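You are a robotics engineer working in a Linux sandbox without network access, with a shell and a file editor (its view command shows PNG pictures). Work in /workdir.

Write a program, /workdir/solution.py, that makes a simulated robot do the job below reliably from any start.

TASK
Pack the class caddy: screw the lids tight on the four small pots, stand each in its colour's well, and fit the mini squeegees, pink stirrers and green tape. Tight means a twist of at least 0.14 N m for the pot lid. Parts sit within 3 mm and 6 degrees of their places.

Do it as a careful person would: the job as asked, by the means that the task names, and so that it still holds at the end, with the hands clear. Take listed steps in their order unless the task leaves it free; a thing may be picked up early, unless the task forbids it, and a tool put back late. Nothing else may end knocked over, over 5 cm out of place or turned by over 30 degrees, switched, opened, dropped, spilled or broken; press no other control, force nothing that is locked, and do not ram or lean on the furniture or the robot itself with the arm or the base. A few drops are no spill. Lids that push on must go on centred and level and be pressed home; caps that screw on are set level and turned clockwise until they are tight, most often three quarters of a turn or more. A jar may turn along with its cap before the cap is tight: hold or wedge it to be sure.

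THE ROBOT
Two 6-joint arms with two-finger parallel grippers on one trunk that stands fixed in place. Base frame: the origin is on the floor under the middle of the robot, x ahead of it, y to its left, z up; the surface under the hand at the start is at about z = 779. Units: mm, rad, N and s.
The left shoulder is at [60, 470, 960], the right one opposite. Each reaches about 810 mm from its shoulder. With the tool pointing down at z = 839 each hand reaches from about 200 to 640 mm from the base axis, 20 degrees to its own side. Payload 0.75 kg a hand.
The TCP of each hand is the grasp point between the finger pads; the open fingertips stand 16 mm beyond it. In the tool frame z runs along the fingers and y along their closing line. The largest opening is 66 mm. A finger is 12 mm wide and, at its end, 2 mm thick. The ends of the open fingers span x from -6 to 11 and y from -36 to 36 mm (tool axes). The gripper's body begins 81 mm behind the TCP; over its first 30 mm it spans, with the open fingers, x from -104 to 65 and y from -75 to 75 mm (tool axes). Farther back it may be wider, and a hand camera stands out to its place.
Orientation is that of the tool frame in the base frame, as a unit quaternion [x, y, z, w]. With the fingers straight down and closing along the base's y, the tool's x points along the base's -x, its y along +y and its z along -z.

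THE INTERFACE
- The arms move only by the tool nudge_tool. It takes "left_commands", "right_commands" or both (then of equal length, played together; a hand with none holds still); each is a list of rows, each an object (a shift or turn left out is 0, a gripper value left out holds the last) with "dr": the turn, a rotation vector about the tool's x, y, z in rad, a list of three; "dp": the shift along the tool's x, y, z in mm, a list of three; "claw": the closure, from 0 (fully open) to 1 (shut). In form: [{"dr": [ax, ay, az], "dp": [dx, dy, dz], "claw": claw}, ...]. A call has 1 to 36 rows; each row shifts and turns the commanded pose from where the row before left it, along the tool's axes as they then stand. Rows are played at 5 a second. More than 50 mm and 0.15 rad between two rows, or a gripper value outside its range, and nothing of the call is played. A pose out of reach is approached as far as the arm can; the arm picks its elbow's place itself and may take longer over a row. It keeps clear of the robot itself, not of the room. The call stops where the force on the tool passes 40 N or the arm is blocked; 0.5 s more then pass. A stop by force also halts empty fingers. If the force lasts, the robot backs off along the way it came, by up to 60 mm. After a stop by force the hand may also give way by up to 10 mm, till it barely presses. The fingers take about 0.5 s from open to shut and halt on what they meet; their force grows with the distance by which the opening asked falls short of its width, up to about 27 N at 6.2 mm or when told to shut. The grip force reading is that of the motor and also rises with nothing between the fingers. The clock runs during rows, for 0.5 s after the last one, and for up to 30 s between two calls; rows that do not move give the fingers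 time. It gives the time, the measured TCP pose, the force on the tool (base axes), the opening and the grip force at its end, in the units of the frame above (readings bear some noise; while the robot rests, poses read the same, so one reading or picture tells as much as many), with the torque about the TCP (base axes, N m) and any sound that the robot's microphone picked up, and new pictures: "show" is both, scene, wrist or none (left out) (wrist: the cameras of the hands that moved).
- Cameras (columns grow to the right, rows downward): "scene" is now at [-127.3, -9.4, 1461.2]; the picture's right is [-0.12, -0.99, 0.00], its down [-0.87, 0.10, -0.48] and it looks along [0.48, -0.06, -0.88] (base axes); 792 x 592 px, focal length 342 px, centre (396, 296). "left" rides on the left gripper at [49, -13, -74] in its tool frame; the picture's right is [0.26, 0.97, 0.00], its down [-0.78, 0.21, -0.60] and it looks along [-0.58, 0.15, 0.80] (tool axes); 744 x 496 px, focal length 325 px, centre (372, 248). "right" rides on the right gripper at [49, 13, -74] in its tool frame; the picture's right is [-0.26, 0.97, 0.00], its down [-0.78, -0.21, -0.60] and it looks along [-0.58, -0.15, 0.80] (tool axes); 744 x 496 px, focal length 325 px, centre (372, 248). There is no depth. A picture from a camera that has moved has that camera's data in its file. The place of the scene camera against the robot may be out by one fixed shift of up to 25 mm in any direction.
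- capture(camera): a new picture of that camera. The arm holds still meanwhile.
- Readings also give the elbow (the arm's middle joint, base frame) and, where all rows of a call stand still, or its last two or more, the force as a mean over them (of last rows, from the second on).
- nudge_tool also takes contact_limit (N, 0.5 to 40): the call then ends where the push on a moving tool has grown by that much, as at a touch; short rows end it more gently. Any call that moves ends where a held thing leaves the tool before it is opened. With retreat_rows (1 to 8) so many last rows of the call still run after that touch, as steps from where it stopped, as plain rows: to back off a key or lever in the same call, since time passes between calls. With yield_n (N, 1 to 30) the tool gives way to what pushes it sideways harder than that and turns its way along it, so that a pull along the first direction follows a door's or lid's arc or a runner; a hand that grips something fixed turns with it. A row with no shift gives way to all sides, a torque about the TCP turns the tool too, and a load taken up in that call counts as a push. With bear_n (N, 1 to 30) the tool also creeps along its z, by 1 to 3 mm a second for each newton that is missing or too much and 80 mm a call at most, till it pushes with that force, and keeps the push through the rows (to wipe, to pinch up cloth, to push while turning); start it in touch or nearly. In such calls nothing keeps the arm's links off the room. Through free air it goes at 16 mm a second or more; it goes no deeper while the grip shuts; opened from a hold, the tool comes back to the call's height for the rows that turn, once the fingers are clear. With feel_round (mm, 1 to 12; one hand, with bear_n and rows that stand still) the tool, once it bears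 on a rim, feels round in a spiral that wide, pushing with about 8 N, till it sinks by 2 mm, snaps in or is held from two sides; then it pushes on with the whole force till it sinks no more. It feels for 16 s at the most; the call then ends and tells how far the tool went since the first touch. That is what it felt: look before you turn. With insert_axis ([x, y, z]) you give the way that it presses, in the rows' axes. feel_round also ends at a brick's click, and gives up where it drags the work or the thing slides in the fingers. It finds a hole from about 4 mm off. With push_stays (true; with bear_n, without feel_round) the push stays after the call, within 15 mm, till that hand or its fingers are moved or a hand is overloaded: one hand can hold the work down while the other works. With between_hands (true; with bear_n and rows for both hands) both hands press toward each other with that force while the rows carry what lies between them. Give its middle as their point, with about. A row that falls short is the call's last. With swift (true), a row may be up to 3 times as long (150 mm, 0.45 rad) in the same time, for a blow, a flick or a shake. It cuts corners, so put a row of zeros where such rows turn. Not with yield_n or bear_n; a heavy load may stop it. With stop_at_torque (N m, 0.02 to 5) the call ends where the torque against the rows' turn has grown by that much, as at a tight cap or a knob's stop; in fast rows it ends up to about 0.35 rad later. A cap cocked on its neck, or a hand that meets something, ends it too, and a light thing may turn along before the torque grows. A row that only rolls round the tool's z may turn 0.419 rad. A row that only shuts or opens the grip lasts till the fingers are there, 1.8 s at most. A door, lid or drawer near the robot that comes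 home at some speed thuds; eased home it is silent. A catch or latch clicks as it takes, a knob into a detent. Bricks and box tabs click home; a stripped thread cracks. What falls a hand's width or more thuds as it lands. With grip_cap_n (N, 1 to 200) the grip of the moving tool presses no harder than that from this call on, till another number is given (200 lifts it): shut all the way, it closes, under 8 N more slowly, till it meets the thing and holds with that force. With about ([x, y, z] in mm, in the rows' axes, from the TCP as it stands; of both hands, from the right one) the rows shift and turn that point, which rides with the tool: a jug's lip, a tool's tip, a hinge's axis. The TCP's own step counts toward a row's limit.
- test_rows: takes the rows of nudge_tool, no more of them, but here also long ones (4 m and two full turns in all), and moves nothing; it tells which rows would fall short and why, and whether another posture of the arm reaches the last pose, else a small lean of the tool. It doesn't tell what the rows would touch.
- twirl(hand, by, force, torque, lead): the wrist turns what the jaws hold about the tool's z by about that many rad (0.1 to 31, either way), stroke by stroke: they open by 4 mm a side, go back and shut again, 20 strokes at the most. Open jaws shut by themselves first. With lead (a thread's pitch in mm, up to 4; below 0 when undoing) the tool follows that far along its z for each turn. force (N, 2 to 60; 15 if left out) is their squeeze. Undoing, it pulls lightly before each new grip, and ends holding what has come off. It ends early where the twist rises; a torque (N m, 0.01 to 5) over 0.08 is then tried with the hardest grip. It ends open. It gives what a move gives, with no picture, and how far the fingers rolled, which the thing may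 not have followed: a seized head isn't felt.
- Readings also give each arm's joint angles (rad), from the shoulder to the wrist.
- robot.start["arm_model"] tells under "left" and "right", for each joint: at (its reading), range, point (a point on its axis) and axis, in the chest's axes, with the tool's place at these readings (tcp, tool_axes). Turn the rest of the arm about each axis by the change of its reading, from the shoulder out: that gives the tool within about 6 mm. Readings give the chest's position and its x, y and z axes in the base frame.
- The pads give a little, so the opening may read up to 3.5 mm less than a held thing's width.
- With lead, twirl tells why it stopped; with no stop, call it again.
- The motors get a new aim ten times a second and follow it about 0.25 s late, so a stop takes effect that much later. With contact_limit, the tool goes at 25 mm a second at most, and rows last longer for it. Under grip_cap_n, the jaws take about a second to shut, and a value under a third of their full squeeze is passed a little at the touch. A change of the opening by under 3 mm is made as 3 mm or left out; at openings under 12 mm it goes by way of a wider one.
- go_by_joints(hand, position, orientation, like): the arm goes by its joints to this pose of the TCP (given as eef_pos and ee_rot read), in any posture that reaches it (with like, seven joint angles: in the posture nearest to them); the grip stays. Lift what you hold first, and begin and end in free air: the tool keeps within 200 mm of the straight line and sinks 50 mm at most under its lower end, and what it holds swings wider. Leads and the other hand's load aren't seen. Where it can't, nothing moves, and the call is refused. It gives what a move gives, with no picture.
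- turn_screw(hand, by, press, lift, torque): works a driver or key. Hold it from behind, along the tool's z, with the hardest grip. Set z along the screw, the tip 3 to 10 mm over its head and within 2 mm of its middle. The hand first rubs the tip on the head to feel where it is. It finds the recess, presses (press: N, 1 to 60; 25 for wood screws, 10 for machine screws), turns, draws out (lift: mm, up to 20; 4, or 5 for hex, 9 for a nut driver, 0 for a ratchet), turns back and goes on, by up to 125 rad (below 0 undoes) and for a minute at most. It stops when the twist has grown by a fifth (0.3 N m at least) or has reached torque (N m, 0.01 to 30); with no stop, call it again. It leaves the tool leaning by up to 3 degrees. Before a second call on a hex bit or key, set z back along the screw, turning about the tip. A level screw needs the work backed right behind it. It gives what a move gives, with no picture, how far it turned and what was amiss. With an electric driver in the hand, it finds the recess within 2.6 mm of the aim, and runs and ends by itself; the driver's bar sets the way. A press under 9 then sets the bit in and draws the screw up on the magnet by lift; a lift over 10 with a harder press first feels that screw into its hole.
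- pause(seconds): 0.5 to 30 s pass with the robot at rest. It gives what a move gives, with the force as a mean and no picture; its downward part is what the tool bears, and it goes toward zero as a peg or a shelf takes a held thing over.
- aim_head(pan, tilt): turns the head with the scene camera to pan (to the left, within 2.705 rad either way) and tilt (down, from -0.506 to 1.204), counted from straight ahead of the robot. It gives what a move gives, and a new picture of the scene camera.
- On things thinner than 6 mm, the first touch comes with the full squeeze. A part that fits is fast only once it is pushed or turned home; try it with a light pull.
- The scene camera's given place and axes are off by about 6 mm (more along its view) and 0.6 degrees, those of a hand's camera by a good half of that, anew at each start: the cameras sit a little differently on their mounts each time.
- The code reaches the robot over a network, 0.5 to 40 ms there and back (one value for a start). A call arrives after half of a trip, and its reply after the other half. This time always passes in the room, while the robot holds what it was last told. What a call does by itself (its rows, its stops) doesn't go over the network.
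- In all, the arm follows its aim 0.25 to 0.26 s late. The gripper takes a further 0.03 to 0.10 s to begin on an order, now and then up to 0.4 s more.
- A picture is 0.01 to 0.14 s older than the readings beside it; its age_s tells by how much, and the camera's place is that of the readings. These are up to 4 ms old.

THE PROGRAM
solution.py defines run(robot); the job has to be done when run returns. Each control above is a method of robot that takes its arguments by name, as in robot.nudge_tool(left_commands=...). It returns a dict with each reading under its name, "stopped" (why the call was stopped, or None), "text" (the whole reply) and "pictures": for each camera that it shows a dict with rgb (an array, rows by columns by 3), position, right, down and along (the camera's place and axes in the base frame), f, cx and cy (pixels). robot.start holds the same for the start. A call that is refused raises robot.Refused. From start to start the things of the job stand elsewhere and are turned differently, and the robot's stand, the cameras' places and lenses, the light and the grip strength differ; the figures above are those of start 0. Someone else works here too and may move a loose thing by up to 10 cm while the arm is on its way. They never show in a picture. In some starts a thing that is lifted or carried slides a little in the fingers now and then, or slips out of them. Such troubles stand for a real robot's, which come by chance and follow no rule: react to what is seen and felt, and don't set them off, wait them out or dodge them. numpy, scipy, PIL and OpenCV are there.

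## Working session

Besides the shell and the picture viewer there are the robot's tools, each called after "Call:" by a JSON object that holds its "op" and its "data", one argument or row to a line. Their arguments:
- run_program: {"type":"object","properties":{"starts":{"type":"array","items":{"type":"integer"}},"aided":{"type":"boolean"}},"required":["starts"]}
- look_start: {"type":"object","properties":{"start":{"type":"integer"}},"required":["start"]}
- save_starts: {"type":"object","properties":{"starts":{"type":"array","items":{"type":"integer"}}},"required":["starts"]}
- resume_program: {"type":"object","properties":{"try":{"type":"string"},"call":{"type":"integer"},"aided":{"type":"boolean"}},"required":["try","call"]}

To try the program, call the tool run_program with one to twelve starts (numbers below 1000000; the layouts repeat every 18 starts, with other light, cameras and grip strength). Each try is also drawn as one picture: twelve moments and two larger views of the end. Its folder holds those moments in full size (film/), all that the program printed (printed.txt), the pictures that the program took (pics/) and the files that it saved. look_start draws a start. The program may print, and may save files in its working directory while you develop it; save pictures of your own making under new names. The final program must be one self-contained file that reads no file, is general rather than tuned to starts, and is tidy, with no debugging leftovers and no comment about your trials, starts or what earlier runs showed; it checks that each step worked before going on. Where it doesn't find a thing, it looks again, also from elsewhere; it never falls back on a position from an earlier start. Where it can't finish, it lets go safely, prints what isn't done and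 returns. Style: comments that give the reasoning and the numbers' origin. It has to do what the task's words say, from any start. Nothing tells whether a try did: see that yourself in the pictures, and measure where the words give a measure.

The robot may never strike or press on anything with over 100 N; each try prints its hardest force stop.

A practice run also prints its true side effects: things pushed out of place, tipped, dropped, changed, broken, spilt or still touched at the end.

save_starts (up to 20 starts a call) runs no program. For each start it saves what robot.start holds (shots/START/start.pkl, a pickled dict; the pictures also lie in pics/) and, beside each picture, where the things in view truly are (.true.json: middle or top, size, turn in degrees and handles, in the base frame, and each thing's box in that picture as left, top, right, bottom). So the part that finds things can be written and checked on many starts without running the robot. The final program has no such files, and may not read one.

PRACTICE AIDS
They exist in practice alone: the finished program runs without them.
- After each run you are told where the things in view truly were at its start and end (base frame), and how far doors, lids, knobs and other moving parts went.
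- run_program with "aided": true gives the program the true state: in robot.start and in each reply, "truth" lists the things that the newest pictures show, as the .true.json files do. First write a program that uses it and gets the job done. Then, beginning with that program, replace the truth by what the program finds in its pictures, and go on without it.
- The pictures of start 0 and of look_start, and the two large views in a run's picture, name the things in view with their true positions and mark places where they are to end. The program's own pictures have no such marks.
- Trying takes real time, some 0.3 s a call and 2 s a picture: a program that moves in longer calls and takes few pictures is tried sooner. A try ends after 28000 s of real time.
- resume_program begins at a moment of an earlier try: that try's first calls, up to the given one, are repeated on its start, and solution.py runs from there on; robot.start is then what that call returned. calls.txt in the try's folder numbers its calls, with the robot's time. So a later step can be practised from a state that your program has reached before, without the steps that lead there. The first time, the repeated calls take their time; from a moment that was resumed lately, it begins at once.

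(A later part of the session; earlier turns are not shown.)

```bash
cd /workdir; cat dev/src/e_view.py dev/src/f_sight.py dev/src/g_world.py
```

```text
# ---------------------------------------------------------------------------------------------
# Pictures
# ---------------------------------------------------------------------------------------------

# A pixel's tone is three log ratios: blue to red, green to both of these, and its brightness to
# the table's. The table's wood also serves as the white balance. These are bounds on the tones.
WOOD, WOOD_BOUNDS = np.array([-0.5, 0, 0]), np.array([(-0.95, -0.12, 4.45), (-0.3, 0.1, 5.5)])
TONES = {"red": ((-9, -9, -9), (-0.6, -0.2, -0.25)), "yellow": ((-9, 0.13, -9), (-0.42, 9, 9)),
         "white": ((-0.32, -0.1, -0.2), (0.05, 0.1, 9)), "blue": ((0.04, -0.12, -0.7), (9, 0.14, 9)),
         "lid": ((-0.7, -0.14, -9), (0.35, 0.12, -0.38)), "tape": ((-0.55, 0.14, -9), (0.15, 9, 9)),
         "squeegee": ((0.1, 0.14, -9), (9, 9, 9)), "stirrer": ((-0.95, -9, -0.95), (0, -0.15, 9))}
WORK_AREA = np.array([450, 0, TABLE, 360])  # a disc of table within reach: its middle and radius


def finger_wedges(width):
    """Hulls of the two fingers as their camera sees them, in the tool frame."""
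    sections = [((-3, 10), 2.5, 16.5), ((-13, 31), 24, -55)]  # span in x, thickness, z
    return [np.array([[x, side * (width / 2 + y), z] for span, thickness, z in sections
                      for x in span for y in (0, thickness)]) for side in (-1, 1)]


class View:
    """A picture with the pose of its camera, and a mask of what is hidden in it."""

    def __init__(self, picture, camera):
        self.rgb = picture["rgb"]
        self.colour = cv2.GaussianBlur(self.rgb.astype(np.float32), (0, 0), 0.6)
        self.focal = picture["f"]
        self.centre = np.array([picture["cx"], picture["cy"]]) - 0.5  # pixels count from their middles
        self.hidden = np.zeros(self.rgb.shape[:2], np.uint8)
        self.camera = camera
        red, green, blue = np.moveaxis(np.log(self.colour + 12), -1, 0)  # 12 keeps grain out of the darks
        tone = np.dstack([blue - red, green - (red + blue) / 2, (red + green + blue) / 3])
        probes = np.mgrid[:tone.shape[1]:4, :tone.shape[0]:4].reshape(2, -1).T
        places, tones = self.at_height(probes, TABLE), tone[probes[:, 1], probes[:, 0]]
        is_wood = np.all((tones > WOOD_BOUNDS[0]) & (tones < WOOD_BOUNDS[1]), 1)
        is_wood &= length(places - WORK_AREA[:3]) < WORK_AREA[3]
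        cast = np.median(tones[is_wood] if is_wood.any() else WOOD_BOUNDS, 0) - WOOD
        unclipped = np.clip((255 - self.colour.max(-1, keepdims=True)) / 50, [0, 0, 1], 1)  # glare has no cast
        self.tone = tone - cast * unclipped
        self.likenesses = {}

    def likeness(self, name):
        """For each pixel, from 0 to 1, whether it has this colour."""
        if name not in self.likenesses:
            low, high = TONES[name]
            inside = np.minimum(self.tone - low, high - self.tone) / [0.12, 0.08, 0.3]
            self.likenesses[name] = np.clip(0.5 + inside.min(-1), 0, 1).astype(np.float32)
        return self.likenesses[name]

    def project(self, points, pose=np.eye(4)):
        seen = carry(inverse(self.camera) @ pose, points)
        return seen[..., :2] / np.maximum(seen[..., 2:], 1.0) * self.focal + self.centre

    def at_height(self, pixels, z):
        rays = np.insert((pixels - self.centre) / self.focal, 2, 1.0, -1) @ self.camera[:3, :3].T
        return origin(self.camera) + rays * (z - self.camera[Z, 3]) / np.minimum(rays[..., 2:], -1e-3)

    def hull(self, points, pose=np.eye(4)):
        return cv2.convexHull(np.clip(self.project(points, pose), -4000, 4000).round().astype(np.int32))

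    def hide(self, points, pose, margin=3):
        hull = self.hull(points, pose)
        cv2.fillConvexPoly(self.hidden, hull, 1)
        cv2.polylines(self.hidden, [hull], True, 1, 2 * margin)

    def shows(self, pixels):
        rows, columns = self.hidden.shape
        inside = np.all((pixels > 3) & (pixels < [columns - 4, rows - 4]), -1)
        return inside & (sample(self.hidden, pixels, cv2.INTER_NEAREST) == 0)


def hand_view(arm):
    view = View(arm.robot.capture(camera=arm.side)["pictures"][arm.side], arm.camera(arm.q))
    for wedge in finger_wedges(arm.width):
        view.hide(wedge, arm.pose)
    view.hidden[int(0.8 * len(view.hidden)):] = 1  # the fingers' roots fill the lowest fifth
    return view


def sample(image, pixels, method=cv2.INTER_LINEAR):
    rows = pixels.astype(np.float32).reshape(-1, pixels.shape[-2], 2)
    values = [cv2.remap(image, batch, None, method, borderMode=cv2.BORDER_REPLICATE)
              for batch in np.array_split(rows, len(rows) // 30000 + 1)]  # remap takes 32767 rows at most
    return np.concatenate(values).reshape(pixels.shape[:-1] + image.shape[2:])


def strongest_step(image, pixels, normals, span, contrast):
    """Search across an outline for the edge: where it is, to a part of a pixel, and how strong.
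    contrast rates the colour steps (inside less outside) along each line of search."""
    offsets = np.arange(-span - 1, span + 1.01, 0.5)
    profile = sample(image, pixels[:, None] + offsets[:, None] * normals[:, None])
    score = contrast(profile[:, :-2] - profile[:, 2:])
    best, each = np.argmax(score[:, 1:-1], 1) + 1, np.arange(len(pixels))
    before, peak, after = score[each, best - 1], score[each, best], score[each, best + 1]
    offset = offsets[best + 1] + 0.25 * (before - after) / np.minimum(before - 2 * peak + after, -1e-6)
    is_peak = (peak >= before) & (peak >= after)
    return pixels + np.where(is_peak, offset, 0)[:, None] * normals, np.where(is_peak, peak, 0)


class Fit:
    """A model's pose, fitted to edges in a view. find_edges(pose, span) gives the model's points
    in view, the edges found for them, the normals there and the weights (0: no edge). spread says
    how far the pose may differ from the guess, as a step in the guess's axes."""

    def __init__(self, view, guess, spread, find_edges, spans, start=None):
        pose = guess if start is None else start
        prior = np.diag(1 / np.square(spread))
        self.support, self.count, self.information = 0.0, 0, np.zeros((6, 6))
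        nudges = np.array([step_pose(step) for step in 1e-4 * np.eye(6)])
        for span in spans:
            points, edges, normals, weights = find_edges(pose, span)
            if np.count_nonzero(weights) < 8:
                self.support, self.count = 0.0, 0
                break
            for _ in range(4):
                misfit = np.sum((view.project(points, pose) - edges) * normals, -1)
                slope = (np.sum((view.project(points, pose @ nudges) - edges) * normals, -1) - misfit).T / 1e-4
                # Cauchy weights shed edges that belong to something else.
                trust = weights / (1 + (misfit / (0.25 * span)) ** 2) / max(0.25 * span, 1.0) ** 2
                self.information = slope.T @ (trust[:, None] * slope)
                pull = slope.T @ (trust * misfit) + prior @ step_between(guess, pose)
                pose = pose @ step_pose(-np.linalg.solve(self.information + prior, pull))
            self.count = np.count_nonzero((weights > 0) & (np.abs(misfit) < 1.0))
            self.support = self.count / len(points)
        self.pose = pose


# ---------------------------------------------------------------------------------------------
# Seeing the caddy
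# ---------------------------------------------------------------------------------------------

# The way that red, green and blue change from the wood to each painted ring, and to a dark slot.
RING_STEPS = unit(np.array([[-0.15, -0.9, -0.3], [0.3, 0.55, 0.1], [0.3, 0.6, 1.1], [-0.3, 0.3, 1.1]]))
SLOT_STEP = unit(np.array([-1.0, -1.0, -0.8]))


def caddy_marks():
    """Points along the edges on the caddy's top, with outward normals and colour steps.
    The top's own outline is wood against wood, so it has no step (zero)."""
    marks = []
    for (x, y), step in zip(WELLS.values(), RING_STEPS):
        marks += [(RING_RADIUS * normal + [x, y, 0], normal, step) for normal in circle(1, 0)]
    oblongs = [(centre, SLOT_SIZE[kind], SLOT_STEP) for kind in SLOTS for centre in SLOTS[kind]]
    for centre, size, step in oblongs + [((0, 0), CADDY_SIZE, np.zeros(3))]:
        for along, side in itertools.product((X, Y), (-1, 1)):
            normal, half = side * np.eye(3)[1 - along], size[along] / 2 - 1.2  # keep off the corners
            middle = np.r_[centre, 0] + normal * size[1 - along] / 2
            marks += [(middle + offset * np.eye(3)[along], normal, step)
                      for offset in np.linspace(-half, half, int(2 * np.sqrt(size[along])))]
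    return [np.array(column) for column in zip(*marks)]


MARKS, MARK_NORMALS, MARK_STEPS = caddy_marks()
PAINTED = MARK_STEPS.any(1)


def best_caddy_pose(view, poses):
    """Of many poses, the one at which the rings and slots stand out most from the wood."""
    tone = cv2.GaussianBlur(np.log(view.colour + 12), (0, 0), 1.2)
    scores = []
    for batch in np.array_split(poses, len(poses) // 500 + 1):
        inner, outer = (view.project((MARKS + side * 2.2 * MARK_NORMALS)[PAINTED], batch) for side in (-1, 1))
        steps = np.sum((sample(tone, inner) - sample(tone, outer)) * MARK_STEPS[PAINTED], -1)
        scores.append(np.sum(np.clip(steps, -0.4, 0.4) * view.shows(inner), -1))
    return poses[np.argmax(np.concatenate(scores))]


def fit_caddy(view, guess, spread, start=None, spans=(8, 6, 4, 3, 2, 2), weights=np.ones(len(MARKS))):
    def find_edges(pose, span):
        pixels = view.project(MARKS, pose)
        along = unit(view.project(MARKS + 0.1 * np.cross(MARK_NORMALS, [0, 0, 1]), pose) - pixels)
        normals = np.stack([along[:, 1], -along[:, 0]], 1)
        use = view.shows(pixels) & (PAINTED | (span <= 3))  # the outline is easily confused from afar
        if not use.any():
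            return MARKS[use], pixels[use], normals[use], weights[use]
        edges, strength = strongest_step(
            view.colour, pixels[use], normals[use], span,
            lambda steps: np.where(PAINTED[use, None], np.sum(steps * MARK_STEPS[use, None], -1), length(steps)))
        return MARKS[use], edges, normals[use], weights[use] * (strength > 6)  # 6 is above the grain

    return Fit(view, guess, np.array(spread, float), find_edges, spans, start)


# ---------------------------------------------------------------------------------------------
# Seeing the loose things
# ---------------------------------------------------------------------------------------------

def outline(view, shape, poses, count, floor):
    """For each part of a shape: points spread evenly along its outline in the view, their pixels,
    the outward normals, and which of them show (those below floor are inside a holder)."""
    directions = circle(1, 0, count)[:, :2].T
    extents = [view.project(part, poses) @ directions for part in shape.parts]
    for part, extent in zip(shape.parts, extents):
        corners = part[np.argmax(extent, -2)]
        sides = np.diff(view.project(np.concatenate([corners, corners[:, :1]], 1), poses), axis=1)
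        ends = np.cumsum(length(sides), 1)
        along = ends[:, -1:] * (np.arange(count) + 0.5) / count
        side = np.arange(len(poses))[:, None], np.sum(ends[:, None] < along[..., None], -1)
        share = ((ends[side] - along) / np.maximum(length(sides)[side], 1e-9))[..., None]
        points = share * corners[side] + (1 - share) * np.roll(corners, -1, 1)[side]
        pixels = view.project(points, poses)
        shows = view.shows(pixels) & (carry(poses, points)[..., Z] > floor)
        for other in extents:
            if other is not extent:
                shows &= np.any(pixels @ directions > other.max(1)[:, None], -1)
        yield points, pixels, unit(sides[side])[..., ::-1] * [1, -1], shows


def match(view, thing, poses, floor=0.0):
    """How well a thing would fit at each pose, up to 1: its colour just inside its outline and
    not just outside. The worst half of the outline counts again, as the corner of something large
    fits on one half only."""
    halves = np.array([np.roll(np.arange(24) < 12, first) for first in range(24)], float)
    scores = []
    for batch in np.array_split(poses, len(poses) // 1000 + 1):
        offset = np.maximum(2 * view.focal / length(origin(batch) - origin(view.camera)), 1.6)[:, None, None]
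        parts = []
        for tone, (_, pixels, normals, shows) in zip(thing.tones, outline(view, thing.shape, batch, 24, floor)):
            inner, outer = (sample(view.likeness(tone), pixels + k * offset * normals) for k in (-1, 1.3))
            by_half = (((inner - outer) * shows) @ halves + 0.3) / (shows @ halves + 1)  # unseen: a weak fit
            parts.append((by_half.mean(1) + by_half.min(1)) / 2)
        scores.append(np.mean(parts, 0))
    return np.concatenate(scores)


def worth_matching(view, thing, poses):
    """A quick test for many poses: is the thing's colour there at all?"""
    top = thing.shape.parts[-1]
    probes = 0.7 * top[::len(top) // 8] + 0.3 * top.mean(0)
    return sample(view.likeness(thing.tones[-1]), view.project(probes, poses)).mean(1) > 0.3


def fit_thing(view, thing, guess, spread, start=None, floor=0.0, spans=(9, 6, 4, 3, 2, 2)):
    # The colour's own step says precisely where an edge is, and the likeness that it is the right one.
    images = [np.dstack([view.colour, cv2.GaussianBlur(view.likeness(tone), (0, 0), 1.5)]) for tone in thing.tones]

    def contrast(steps):
        return length(steps[..., :3]) * np.sqrt(np.clip(4 * steps[..., 3], 0, 1))

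    def find_edges(pose, span):
        found = []
        for image, part in zip(images, outline(view, thing.shape, pose[None], 96, floor)):
            points, pixels, normals, shows = (column[0] for column in part)
            edges, strength = strongest_step(image, pixels, normals, span, contrast)
            found.append([column[shows] for column in (points, edges, normals, 1.0 * (strength > 3))])
        return [np.concatenate(column) for column in zip(*found)]

    return Fit(view, guess, np.array(spread, float), find_edges, spans, start)


TABLE_GRID = grid((180, 760), (-560, 560), 4)  # all of the table that the arms can reach


def find_caddy(view):
    """The caddy anywhere on the table: likely places of its yellow ring, then any turn about those."""
    places = TABLE_GRID @ shift(z=TABLE + CADDY_SIZE[Z])
    ring, beyond = (sample(view.likeness("yellow"), view.project(circle(radius, 0, 16), places)).mean(1)
                    for radius in (RING_RADIUS - 3, RING_RADIUS + 6))
    poses = combine(places[np.argsort(beyond - ring)[:60]], spins(180)) @ inverse(shift(*WELLS["yellow"]))
    return best_caddy_pose(view, poses)


# ---------------------------------------------------------------------------------------------
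# What stands where, and ways through it
# ---------------------------------------------------------------------------------------------

# The hand behind the fingers, in the tool frame (the task's figures, split up as the pictures
# show it): the fingers' rail, the cameras on either side of it, the motor and the wrist.
HAND_BOXES = [((-30, -75, -111), (42, 75, -81)), ((-104, -23, -138), (-30, 23, -94)),
              ((36, -35, -115), (66, 35, -74)), ((-35, -35, -215), (35, 35, -111))]
FINGERTIP = 16.0
FURNITURE = [Box(np.eye(4), (-500, -1500, 0), (1500, 1500, TABLE)),
             Box(np.eye(4), (-500, -1500, 0), (165, 1500, 836))]  # the robot's own platform
HEADROOM = Box(np.eye(4), (0, -1500, 0), (1500, 1500, TABLE + 115))  # stirrers stand 90 mm high
PARKED = np.array([0.2, -0.15, 1.7, 0.0, 1.6, 0.0])  # high and aside, out of the head camera's sight
PASSING_GAP = 18.0  # a fast arm strays by about a centimetre


def balls_filling(low, high, radius, margin):
    """Balls (x, y, z, radius) on a grid that fill a box."""
    low, high = np.asarray(low, float), np.asarray(high, float)
    radius = min(radius, np.min(high - low) / 2)
    axes = [np.linspace(a + radius, b - radius, int((b - a - 2 * radius) / (1.6 * radius) + 1.9))
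            for a, b in zip(low, high)]
    return np.array([[*centre, radius + margin] for centre in itertools.product(*axes)])


BODY_BALLS = np.vstack([balls_filling(low, high, 35, 6) for low, high in HAND_BOXES])


def hand_balls(width):
    """The hand as balls. The fingers are wedges; their margin grows toward the wrist."""
    balls = [BODY_BALLS]
    for back, side in itertools.product((1.5, 6, 12, 20, 30, 42, 56, 72), (-1, 1)):
        half = 1 + 0.16 * back
        count = 4 if back < 25 else 3
        balls.append([[x, side * (width / 2 + half), FINGERTIP - back, half + 0.07 * back]
                      for x in np.linspace(-6 - 0.1 * back + half, 10.5 + 0.29 * back - half, count)])
    return np.vstack(balls)


def shape_balls(shape):
    balls = np.vstack([balls_filling(part.min(0), part.max(0), 8, 1) for part in shape.parts])
    if shape.is_round:  # draw the corners in
        out = length(balls[:, :2])
        balls[:, :2] *= np.minimum((shape.width / 2 + 1 - balls[:, 3]) / np.maximum(out, 1), 1)[:, None]
    return balls


def gaps(poses, balls, boxes):
    """The least gap between the balls and each box (last axis), at each pose of the balls' frame."""
    centres = carry(poses, balls[:, :3])
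    return np.stack([np.min(box.distance(centres) - balls[:, 3], -1) for box in boxes], -1)


class Thing:
    def __init__(self, kind, shape, colour=None):
        self.kind, self.shape, self.colour = kind, shape, colour
        self.name = f"{colour} {kind}" if colour else kind
        self.tones = [colour or kind] * len(shape.parts)
        self.pose = None  # None: not found
        self.grasp = None  # while it is held, its pose in the tool frame
        self.tight = False  # of a pot: its lid is on and tight
        self.slot = None  # while it stands in the drying block, its pose in the block's frame
        self.seat = None  # once it is packed, its pose in the caddy's frame

    def floor(self):
        """The level below which it is hidden in its holder."""
        if self.seat is not None and self.kind != "tape":
            return TABLE + CADDY_SIZE[Z] + 1.5
        return 0.0 if self.slot is None else TABLE + BLOCK_SIZE[Z] + 1.5


class World:
    def __init__(self, arms):
        self.arms = arms
        self.caddy = self.block = None
        self.area = None  # the part of the table that is known to be good for putting things down
        self.pots = [Thing("pot", OPEN_POT, colour) for colour in COLOURS]
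        self.lids = [Thing("lid", LID) for _ in COLOURS]
        self.squeegees = [Thing("squeegee", SQUEEGEE) for _ in SLOTS["squeegee"]]
        self.stirrers = [Thing("stirrer", STIRRER) for _ in SLOTS["stirrer"]]
        self.tape = Thing("tape", TAPE)
        for parts in self.squeegees, self.stirrers:
            for part, slot in zip(parts, BLOCK_SLOTS[parts[0].kind]):
                part.slot = shift(*slot, part.shape.grip_height - BLOCK_DEPTH)

    @property
    def things(self):
        return self.pots + self.lids + self.squeegees + self.stirrers + [self.tape]

    def standing(self, but=()):
        """The things that are known to be on the table or in a holder."""
        return [thing for thing in self.things if thing.pose is not None and thing.grasp is None and thing not in but]

    def set_caddy(self, pose):
        self.caddy = flat(pose, TABLE + CADDY_SIZE[Z])
        for thing in self.things:
            if thing.seat is not None:
                thing.pose = self.caddy @ thing.seat

    def holders(self):
        boxes = [Box(pose, size * [-0.5, -0.5, -1], size * [0.5, 0.5, 0])
                 for pose, size in ((self.caddy, CADDY_SIZE), (self.block, BLOCK_SIZE)) if pose is not None]
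        return boxes + ([] if self.caddy is None else PEG_SHAPE.boxes(self.caddy @ shift(*PEG, PEG_SHAPE.grip_height)))

    def obstacles(self, but=()):
        return FURNITURE + self.holders() + [box for thing in self.standing(but) for box in thing.shape.boxes(thing.pose)]

    def room(self, thing, poses):
        """The gap between a thing at these poses and all else on the table."""
        boxes = self.obstacles(but=[thing])[len(FURNITURE):]
        return gaps(poses, shape_balls(thing.shape), boxes).min(-1)

    def other(self, arm):
        return self.arms[arm is self.arms[0]]

    @staticmethod
    def balls(arm):
        """The hand, with what it holds."""
        if arm.load is None:
            return hand_balls(arm.width)
        load = shape_balls(arm.load.shape)
        return np.vstack([hand_balls(arm.width), np.c_[carry(arm.load.grasp, load[:, :3]), load[:, 3]]])

    @staticmethod
    def arm_boxes(arm, q):
        tool, finger = arm.tool(q), arm.width / 2
        return ([Box(tool, low, high) for low, high in HAND_BOXES]
                + [Box(tool, (-14, -finger - 26, -81), (34, finger + 26, -25)),
                   Box(tool, (-10, -finger - 15, -25), (22, finger + 15, FINGERTIP)),
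                   Box(arm.elbow(q), (-40, -40, -40), (40, 40, FOREARM + 40), rounded=True)])

    def travel(self, arm, goal, extra=()):
        """Take an arm to these joint angles by the lowest way that passes everything. Going
        straight in joint space keeps it within its ranges; low, a thing that slips out falls least."""
        balls, other = self.balls(arm), self.other(arm)
        boxes = self.obstacles() + self.arm_boxes(other, other.q) + list(extra)
        ends = arm.tool(np.array([arm.q, goal]))
        heights = origin(ends)[:, Z]
        ways = [np.array([arm.q, goal])]
        for rise in (0, 15, 30, 50, 75, 105, 140, 180):
            raised = arm.solve(shift(z=heights.max() + rise - heights) @ ends, pull_in=True)
            ways += [np.array([arm.q, *raised, goal])] if reached(raised).all() else []
        best, best_lack = None, np.inf
        for way in ways:
            path = np.vstack([np.linspace(a, b, int(np.abs(b - a).max() / 0.025) + 2) for a, b in zip(way, way[1:])])
            poses = arm.tool(path)
            gap = gaps(poses, balls, boxes)
            run = np.r_[0, np.cumsum(length(np.diff(origin(poses), axis=0)))][:, None]
            # Near its ends the way may be as close to something as the ends themselves are.
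            needed = np.minimum(np.minimum(gap[0] + 0.3 * run, gap[-1] + 0.3 * (run[-1] - run)) - 2, PASSING_GAP)
            lack = np.max(needed - gap)
            if lack < best_lack and np.all(gap > np.minimum(needed, 4)):
                best, best_lack = way, lack
            if best_lack <= 0:
                break
        if best is None:
            raise Setback(f"the {arm.side} arm has no free way")
        # The arm trails its aim and would cut the corners, so each leg is a move of its own.
        arm.trim *= 0.5  # much of it held for the old posture only
        for before, q in zip(best, best[1:]):
            if np.abs(q - before).max() > 0.001:
                arm.follow([q], pace=0.7 if arm.load else 1.0, learn=False)

    def viewpoints(self, arm, point, scatter, distances, count=1500):
        """Postures, well above everything, from which a point shows over the fingers."""
        random = np.random.default_rng(0)
        draw = lambda low, high: random.uniform(low, high, count)
        target = point + scatter * np.stack([draw(-0.4, 0.4), draw(-1, 1), np.zeros(count)], 1)
        heading = np.arctan2(*(target - arm.shoulder)[:, [Y, X]].T) + draw(-1.2, 1.2)
        tool = turn(Z, heading) @ turn(Y, -draw(-0.3, 0.9)) @ DOWN @ turn(Z, draw(-2.8, 2.8))
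        sight = unit(np.array([0, -0.4, 1])) * draw(*distances)[:, None]  # the picture's upper middle
        tool[:, :3, 3] = target - carry(tool @ arm.mount, sight[:, None])[:, 0]
        q, other = arm.solve(tool), self.other(arm)
        clear = gaps(tool, hand_balls(OPEN), [HEADROOM] + self.arm_boxes(other, other.q)).min(-1) > 10
        return q[reached(q) & clear & (np.abs(q[:, SWIVEL]) < 1.4) & (q[:, WRIST] > 0.4)]

    def park(self, arm):
        goal = PARKED * [-np.sign(arm.shoulder[Y]), 1, 1, 1, 1, 1]
        if np.abs(arm.q - goal).max() > 0.1:
            self.travel(arm, goal)


def flat(pose, z):
    """A pose laid level at a given height."""
    return shift(*origin(pose)[:2], z) @ turn(Z, yaw_of(pose))
```

```bash
cd /workdir; cat dev/src/h_calib.py dev/src/i_survey.py dev/src/j_plan.py
```

```text
# ---------------------------------------------------------------------------------------------
# Calibration
# ---------------------------------------------------------------------------------------------

class Calibration:
    """The arms' readings are out by up to 25 mm and 8 degrees, but in the same way all through a
    job. Each hand looks at the caddy from several postures, and the errors of both arms are
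    fitted together with the caddy's place, so that all these looks agree."""

    LOOKS = 8  # six numbers each, for an arm's 17 unknowns
    CADDY_SPREAD = np.array([15, 15, 0.04])  # the head camera's doubt in x, y and yaw
    LOOK_FLOOR = np.array([0.25, 0.25, 0.25, 0.002, 0.002, 0.0015])  # no look is trusted beyond this

    def __init__(self, world):
        self.world, self.first_caddy = world, world.caddy
        self.looks = {arm: [] for arm in world.arms}
        self.unknowns = np.zeros(2 * len(ERROR_SPREAD) + 3)  # each in units of its spread
        self.covariance = np.eye(len(self.unknowns))
        self.random = np.random.default_rng(0)

    def adopt(self, unknowns):
        for arm, errors in zip(self.world.arms, unknowns[:-3].reshape(2, -1)):
            arm.set_errors(errors * ERROR_SPREAD)
        x, y, yaw = unknowns[-3:] * self.CADDY_SPREAD
        self.world.caddy = self.first_caddy @ shift(x, y) @ turn(Z, yaw)

    def expected(self, arm, q):
        return inverse(arm.camera(q)) @ self.world.caddy

    def slopes(self, arm, q):
        """How the caddy, as seen from these postures, changes with each unknown."""
        before, columns = self.expected(arm, q), []
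        for change in 1e-3 * np.eye(len(self.unknowns)):
            self.adopt(self.unknowns + change)
            columns.append(step_between(before, self.expected(arm, q)) / 1e-3)
        self.adopt(self.unknowns)
        return np.stack(columns, -1)

    def misfits(self, unknowns):
        self.adopt(unknowns)
        rows = [unknowns]
        for arm, looks in self.looks.items():
            if looks:
                q, seen, weights = map(np.array, zip(*looks))
                rows.append((weights @ step_between(seen, self.expected(arm, q))[..., None]).ravel())
        return np.concatenate(rows)

    def look(self, arm):
        view = hand_view(arm)
        slope = self.slopes(arm, arm.q)
        doubt = slope @ self.covariance @ slope.T + np.diag(np.square(4 * self.LOOK_FLOOR))
        steps = self.random.multivariate_normal(np.zeros(6), 2 * doubt, 15000)
        tries = shift(*steps[:, :3].T) @ turn(X, steps[:, 3]) @ turn(Y, steps[:, 4]) @ turn(Z, steps[:, 5])
        start = best_caddy_pose(view, self.world.caddy @ tries)
        fit = fit_caddy(view, self.world.caddy, [40, 40, 40, 0.2, 0.2, 0.2], start)
        if fit.support < 0.6 or fit.count < 100:
            return False
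        doubt = np.linalg.inv(fit.information) + np.diag(np.square(self.LOOK_FLOOR))
        self.looks[arm].append((arm.q, inverse(view.camera) @ fit.pose, np.linalg.inv(np.linalg.cholesky(doubt))))
        solution = least_squares(self.misfits, self.unknowns, loss="soft_l1", f_scale=2, max_nfev=12)
        self.unknowns, self.covariance = solution.x, np.linalg.inv(solution.jac.T @ solution.jac)
        self.adopt(self.unknowns)
        return True

    def run(self):
        for arm in self.world.arms:
            postures = self.world.viewpoints(arm, origin(self.world.caddy @ shift(y=-15)), 50, (190, 290))
            for _ in range(2 * self.LOOKS):
                if len(self.looks[arm]) == self.LOOKS or not len(postures):
                    break
                # The next posture is the one with most to tell, for the way that it takes.
                slopes = self.slopes(arm, postures) / self.LOOK_FLOOR[:, None]
                gain = np.linalg.slogdet(np.eye(6) + slopes @ self.covariance @ np.swapaxes(slopes, 1, 2))[1]
                best = np.argmax(gain - 0.3 * np.abs(postures - arm.q).max(1))
                self.world.travel(arm, postures[best], [HEADROOM])
                postures = np.delete(postures, best, 0)
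                self.look(arm)
            self.world.park(arm)
            if len(self.looks[arm]) < self.LOOKS - 2:
                raise Setback(f"the {arm.side} hand could not make out the caddy")
        if np.sqrt(np.mean(np.square(self.misfits(self.unknowns)))) > 3:
            raise Setback("the looks at the caddy disagree; it may have been moved")


# ---------------------------------------------------------------------------------------------
# Surveying the table
# ---------------------------------------------------------------------------------------------

class Survey:
    """Keeps the world's picture of the table up to date, to within a few mm."""

    HEAD_AIMS = [(0.0, 0.95), (0.3, 0.85), (-0.3, 0.85)]  # pan and tilt
    CADDY_SPREAD = [20, 20, 15, 0.012, 0.012, 0.05]  # the head camera's error, as the task gives it
    FOUND, STILL_THERE = 0.26, 0.12  # matches; bare table gives about 0

    def __init__(self, robot, world):
        self.robot, self.world = robot, world
        self.head_aim, self.head_error = self.HEAD_AIMS[0], np.eye(4)
        self.false_leads = []  # (kind, pose) that a close look did not bear out

    def head_view(self):
        for arm in self.world.arms:
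            self.world.park(arm)
        picture = self.robot.aim_head(pan=self.head_aim[0], tilt=self.head_aim[1])["pictures"]["scene"]
        return View(picture, self.head_error @ camera_reading(picture))

    def begin(self):
        """Find the caddy, calibrate the arms on it, and bring the head camera into line with them."""
        self.head_error = np.eye(4)
        for self.head_aim in self.HEAD_AIMS:
            view = self.head_view()
            fit = fit_caddy(view, find_caddy(view), self.CADDY_SPREAD, spans=(3, 2, 2, 2))
            if fit.support > 0.6:
                break
        else:
            raise Setback("the caddy is not in sight")
        middle = view.at_height(view.project(np.zeros((1, 3)), fit.pose), TABLE + CADDY_SIZE[Z])[0]
        self.world.set_caddy(shift(*middle) @ turn(Z, yaw_of(fit.pose)))
        Calibration(self.world).run()
        fit = fit_caddy(self.head_view(), fit.pose, self.CADDY_SPREAD, spans=(3, 2, 2, 2))
        if fit.support < 0.6:
            raise Setback("the caddy was moved during the calibration")
        self.head_error = self.world.caddy @ inverse(fit.pose)

    def update(self):
        """Look over the table with the head. What it misses, the hands look for from above."""
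        world, view = self.world, self.head_view()
        self.check_caddy(view)
        loose = [thing for thing in world.things if thing.seat is None and thing.grasp is None]
        lost = [thing for thing in loose if not self.still_there(view, thing)]
        racked = [thing for thing in loose if thing.slot is not None]
        if racked and all(thing in lost for thing in racked) and self.find_block(view, racked):
            lost = [thing for thing in lost if thing not in racked]
        near = {thing: world.caddy if thing.pose is None else thing.pose for thing in lost}
        for thing in lost:
            thing.pose = None
        for view in itertools.chain([view], self.hand_views()):
            for thing in lost:
                if thing.pose is None:
                    self.locate(view, thing, near[thing])
            if all(thing.pose is not None for thing in lost):
                break
        if world.area is None:
            world.area = Delaunay(np.vstack([carry(thing.pose, circle(22, 0))[:, :2] for thing in world.standing()]
                                            + [carry(world.caddy, MARKS)[:, :2]]))

    def hand_views(self):
        for arm in self.world.arms:
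            side = np.sign(arm.shoulder[Y])
            for x, y in (-130, 40), (-110, 230), (70, 210):  # round the caddy, on the arm's side
                point = np.r_[origin(self.world.caddy)[:2] + [x, side * y], TABLE]
                postures = self.world.viewpoints(arm, point, 20, (260, 340))
                if len(postures):
                    steepest = np.argmin(apart(arm.camera(postures), shift(*point)))
                    self.world.travel(arm, postures[steepest], [HEADROOM])
                    yield hand_view(arm)
            self.world.park(arm)

    def check_caddy(self, view):
        world = self.world
        for thing in world.standing():
            view.hide(thing.shape.points, thing.pose, 1)
        spread = [20, 20, 0.5, 0.003, 0.003, 0.1]
        fit = fit_caddy(view, world.caddy, spread, spans=(2, 2, 2))
        if fit.support < 0.6:
            view.hidden[:] = 0
            poses = world.caddy @ combine(grid((-120, 120), (-120, 120), 4), turn(Z, np.linspace(-0.3, 0.3, 13)))
            moved = fit_caddy(view, best_caddy_pose(view, poses), spread, spans=(3, 2, 2, 2))
            fit = max(fit, moved, key=lambda each: each.count)
        if np.abs(carry(fit.pose, MARKS) - carry(world.caddy, MARKS)).max() > 4:
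            world.set_caddy(fit.pose)
        view.hidden[:] = 0

    def still_there(self, view, thing):
        if thing.pose is None:
            return False
        poses = grid((-20, 20), (-20, 20), 4) @ thing.pose
        scores, near = match(view, thing, poses, thing.floor()), apart(poses, thing.pose) < 9
        return scores[near].max() > max(self.STILL_THERE, 0.7 * scores.max())

    def find_block(self, view, racked):
        """The block is wood on wood, so it is found by the parts that stand in it."""
        top, first = TABLE + BLOCK_SIZE[Z], racked[0]
        places = TABLE_GRID @ shift(z=top + first.slot[Z, 3])
        places = places[sample(view.likeness(first.kind), view.project(np.zeros((1, 3)), places))[:, 0] > 0.3]
        poses = combine(places, spins(72)) @ inverse(first.slot)
        for thing in racked:
            poses = poses[worth_matching(view, thing, poses @ thing.slot)] if len(poses) else poses
        if not len(poses):
            return False
        scores = np.mean([match(view, thing, poses @ thing.slot, top + 1.5) for thing in racked], 0)
        if self.world.block is not None:  # one or two parts say little about its turn
            scores -= 0.1 * np.abs(yaw_of(inverse(self.world.block) @ poses))
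        if scores.max() < self.FOUND:
            return False
        self.world.block = poses[np.argmax(scores)]
        for thing in racked:
            thing.pose = self.world.block @ thing.slot
        return True

    def locate(self, view, thing, near):
        """Search the whole table for a thing. From afar a round one looks alike standing or lying,
        so that is left to the close look before it is gripped."""
        if thing.slot is not None and self.world.block is None:
            self.find_block(view, [part for part in self.world.things if part.slot is not None])
            return
        attitudes = [thing.shape.upright] if thing.shape.is_round else spins(24) @ thing.shape.lying
        poses = np.concatenate([each[worth_matching(view, thing, each)] for each in (TABLE_GRID @ a for a in attitudes)])
        for name, lead in self.false_leads:
            poses = poses[(apart(poses, lead) > 20) | (name != thing.name)]
        if len(poses):
            scores = match(view, thing, poses)
            poses, scores = poses[scores > self.FOUND], scores[scores > self.FOUND]
        if len(poses):
            free = self.world.room(thing, poses) > -8
            if free.any():  # of equal matches, the nearer is the likelier
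                thing.pose = poses[free][np.argmax((scores - apart(poses, near) / 4000)[free])]
                thing.slot = None


# ---------------------------------------------------------------------------------------------
# Planning grips
# ---------------------------------------------------------------------------------------------
# Many a thing is out of reach of the arm that can get to its place, or can be gripped there only
# in another way than where it stands. It is then put down on the way and gripped anew.

PAD = shift(0.5, 0, 9)  # where a thing is held: 7 mm from the fingertips, in the middle of the pads
UPRIGHT = frame(np.zeros(3), [[0, 1, 0], [1, 0, 0], [0, 0, -1]])  # a thing hanging straight in the fingers
GRASPS = PAD @ turn(Y, np.radians(np.arange(-67.5, 68, 7.5))) @ UPRIGHT
TIP_GAP = 1.5  # the fingertips keep this far off the surface
LOOK_BACK, LIFT = 48.0, 34.0  # room needed back along the fingers, for a look, and straight up
RELEASE = 6.0  # the fingers open by only this much to let go, so as not to push the neighbours
RELAY_COST = 8.0  # costs count roughly as so many per cent of risk
TIP_BALLS = hand_balls(40)[hand_balls(40)[:, Z] > 8]


def lean_of(grasp):
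    """How far a held thing's foot points from the fingers' line toward the camera's side."""
    return np.arctan2(-grasp[..., X, Z], -grasp[..., Z, Z])


def opening_for(thing):
    return min(thing.shape.width + 20, OPEN)


def clear_of(tool, level):
    """The tool pose(s), raised where the fingertips would touch a surface."""
    lowest = np.min(carry(tool, TIP_BALLS[:, :3])[..., Z] - TIP_BALLS[:, 3], -1)
    return shift(z=np.maximum(level + TIP_GAP - lowest, 0)) @ tool


def shortfall(value, enough):
    """A cost that rises from 0, where there is enough of something, to 6 where there is none."""
    return np.where(value > 0, 6 * np.square(np.maximum(1 - value / enough, 0)), np.inf)


def strain(arm, tools):
    """The cost of a posture near the joints' limits, the worst over the first axis."""
    q = arm.solve(tools)
    margins = np.minimum(q - JOINT_MIN, JOINT_MAX - q)
    cost = shortfall(margins - 0.03, 0.25).sum(-1).max(0) + np.square(q[0, ..., SWIVEL] / 1.5)
    return np.where(np.abs(q - q[0]).max((0, -1)) < 0.9, cost, np.inf)  # no flip of the wrist


def crowding(tools, width, boxes, level=TABLE):
    """The cost of coming close to things, the worst over the first axis. The body is farther
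    from the camera's sight than the fingers are, so it gets more room."""
    boxes = [box for box in boxes if box.distance(origin(tools)).min() < 240]
    fingers = gaps(tools, hand_balls(width)[len(BODY_BALLS):], boxes).min(0)
    body = gaps(tools, BODY_BALLS, boxes).min(0)
    enough = np.array([TIP_GAP if box.top <= level + 0.1 else 9 for box in boxes])  # the tips work just over level
    return (shortfall(fingers, enough) + shortfall(body - 2, 14)).sum(-1)


def comings_and_goings(tool):
    return np.stack([tool, tool @ shift(z=-LOOK_BACK), shift(z=LIFT) @ tool, tool @ shift(z=-LOOK_BACK / 2)])


def free_places(world, thing):
    """Where a thing can be put down, with a cost for standing close to others."""
    shape = thing.shape
    spots = grid((180, 720), (-450, 450), 25 if shape.is_round else 35)
    places = spots @ shape.upright if shape.is_round else combine(spots, spins(12) @ shape.lying)
    corners = carry(places, shape.points[::len(shape.points) // 16])[..., :2]
    places = places[np.all(world.area.find_simplex(corners) >= 0, 1)]
    costs = shortfall(world.room(thing, places) - 6, 50)
    return places[costs < np.inf], costs[costs < np.inf]


class Leg:
    """The first leg of the best way to take a thing to a goal: which arm, and its tool's poses
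    at the start and at the end. level is the surface at the goal, and preference(arm, grasp) an
    extra cost of arriving there like that. With rest, a held thing has to be put down first."""

    START, GOAL = 0, 1

    def __init__(self, world, thing, goal, level, preference, rest=False):
        hands = [(arm, grasp) for arm in world.arms for grasp in GRASPS]
        held = [(arm, thing.grasp) for arm in world.arms if arm.load is thing]
        hands += held
        relays, tolls = free_places(world, thing)
        places = np.concatenate([[thing.pose, goal], relays])
        tolls = np.r_[np.inf, 0, tolls + RELAY_COST]
        levels = np.r_[max(TABLE, thing.shape.foot(thing.pose)), level, np.full(len(relays), TABLE)]

        # Axes of tools and costs: place, hand, turn of the thing about its own axis.
        tools = np.stack([clear_of(places[:, None] @ thing.shape.alike @ inverse(grasp), levels[:, None])
                          for _, grasp in hands], 1)
        tilts = np.pi - tilt_of(tools)
        costs = np.where(tilts < 1.2, np.square(tilts / (0.3 if thing.shape is OPEN_POT else 0.8)), np.inf)
        for i, (arm, grasp) in enumerate(hands):
            open_ = costs[:, i] < np.inf
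            costs[:, i][open_] += strain(arm, comings_and_goings(tools[:, i][open_])[:3])
            costs[self.GOAL, i] += preference(arm, grasp)
        if held:
            costs[self.START], costs[self.START, -1] = np.inf, 0
            costs[self.GOAL, -1] += np.inf if rest else 0

        # Crowding is slow to reckon, so it is added only at places that a best route calls at.
        checked, boxes = {self.START} if held else set(), world.obstacles(but=[thing])
        while True:
            route, hand = self.best_route(costs.min(-1), tolls, thing)
            if checked.issuperset(route):
                break
            for place in set(route) - checked:
                open_ = costs[place] < np.inf
                width = thing.shape.width + RELEASE if place == self.GOAL else opening_for(thing)
                costs[place][open_] += crowding(comings_and_goings(tools[place][open_]), width, boxes, levels[place])
                checked.add(place)

        self.arm, self.is_last = hands[hand][0], route[1] == self.GOAL
        q = self.arm.q
        ends = []
        for place in route[len(held):2]:  # of equally good turns, the one that the arm is nearest to
            postures = np.nan_to_num(self.arm.solve(tools[place, hand]))
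            spin = np.argmin(costs[place, hand] + 0.3 * np.abs(postures - q).max(-1))
            q = postures[spin]
            ends.append((tools[place, hand, spin], places[place] @ thing.shape.alike[spin]))
        (self.pick, _), (self.place, self.pose) = ends[0], ends[-1]

    def best_route(self, costs, tolls, thing):
        to_go = np.where(np.arange(len(costs)) == self.GOAL, 0, np.inf)
        for _ in range(4):
            arriving = costs + (tolls + to_go)[:, None]
            leaving = costs + arriving.min(0)
            to_go = leaving.min(1)
            to_go[self.GOAL] = 0
        if to_go[self.START] == np.inf:
            raise Setback(f"no grip takes the {thing.name} to its place")
        route = [self.START]
        while route[-1] != self.GOAL:
            route.append(np.argmin(arriving[:, np.argmin(leaving[route[-1]])]))
        self.cost = to_go[self.START]
        return route, np.argmin(leaving[self.START])
```

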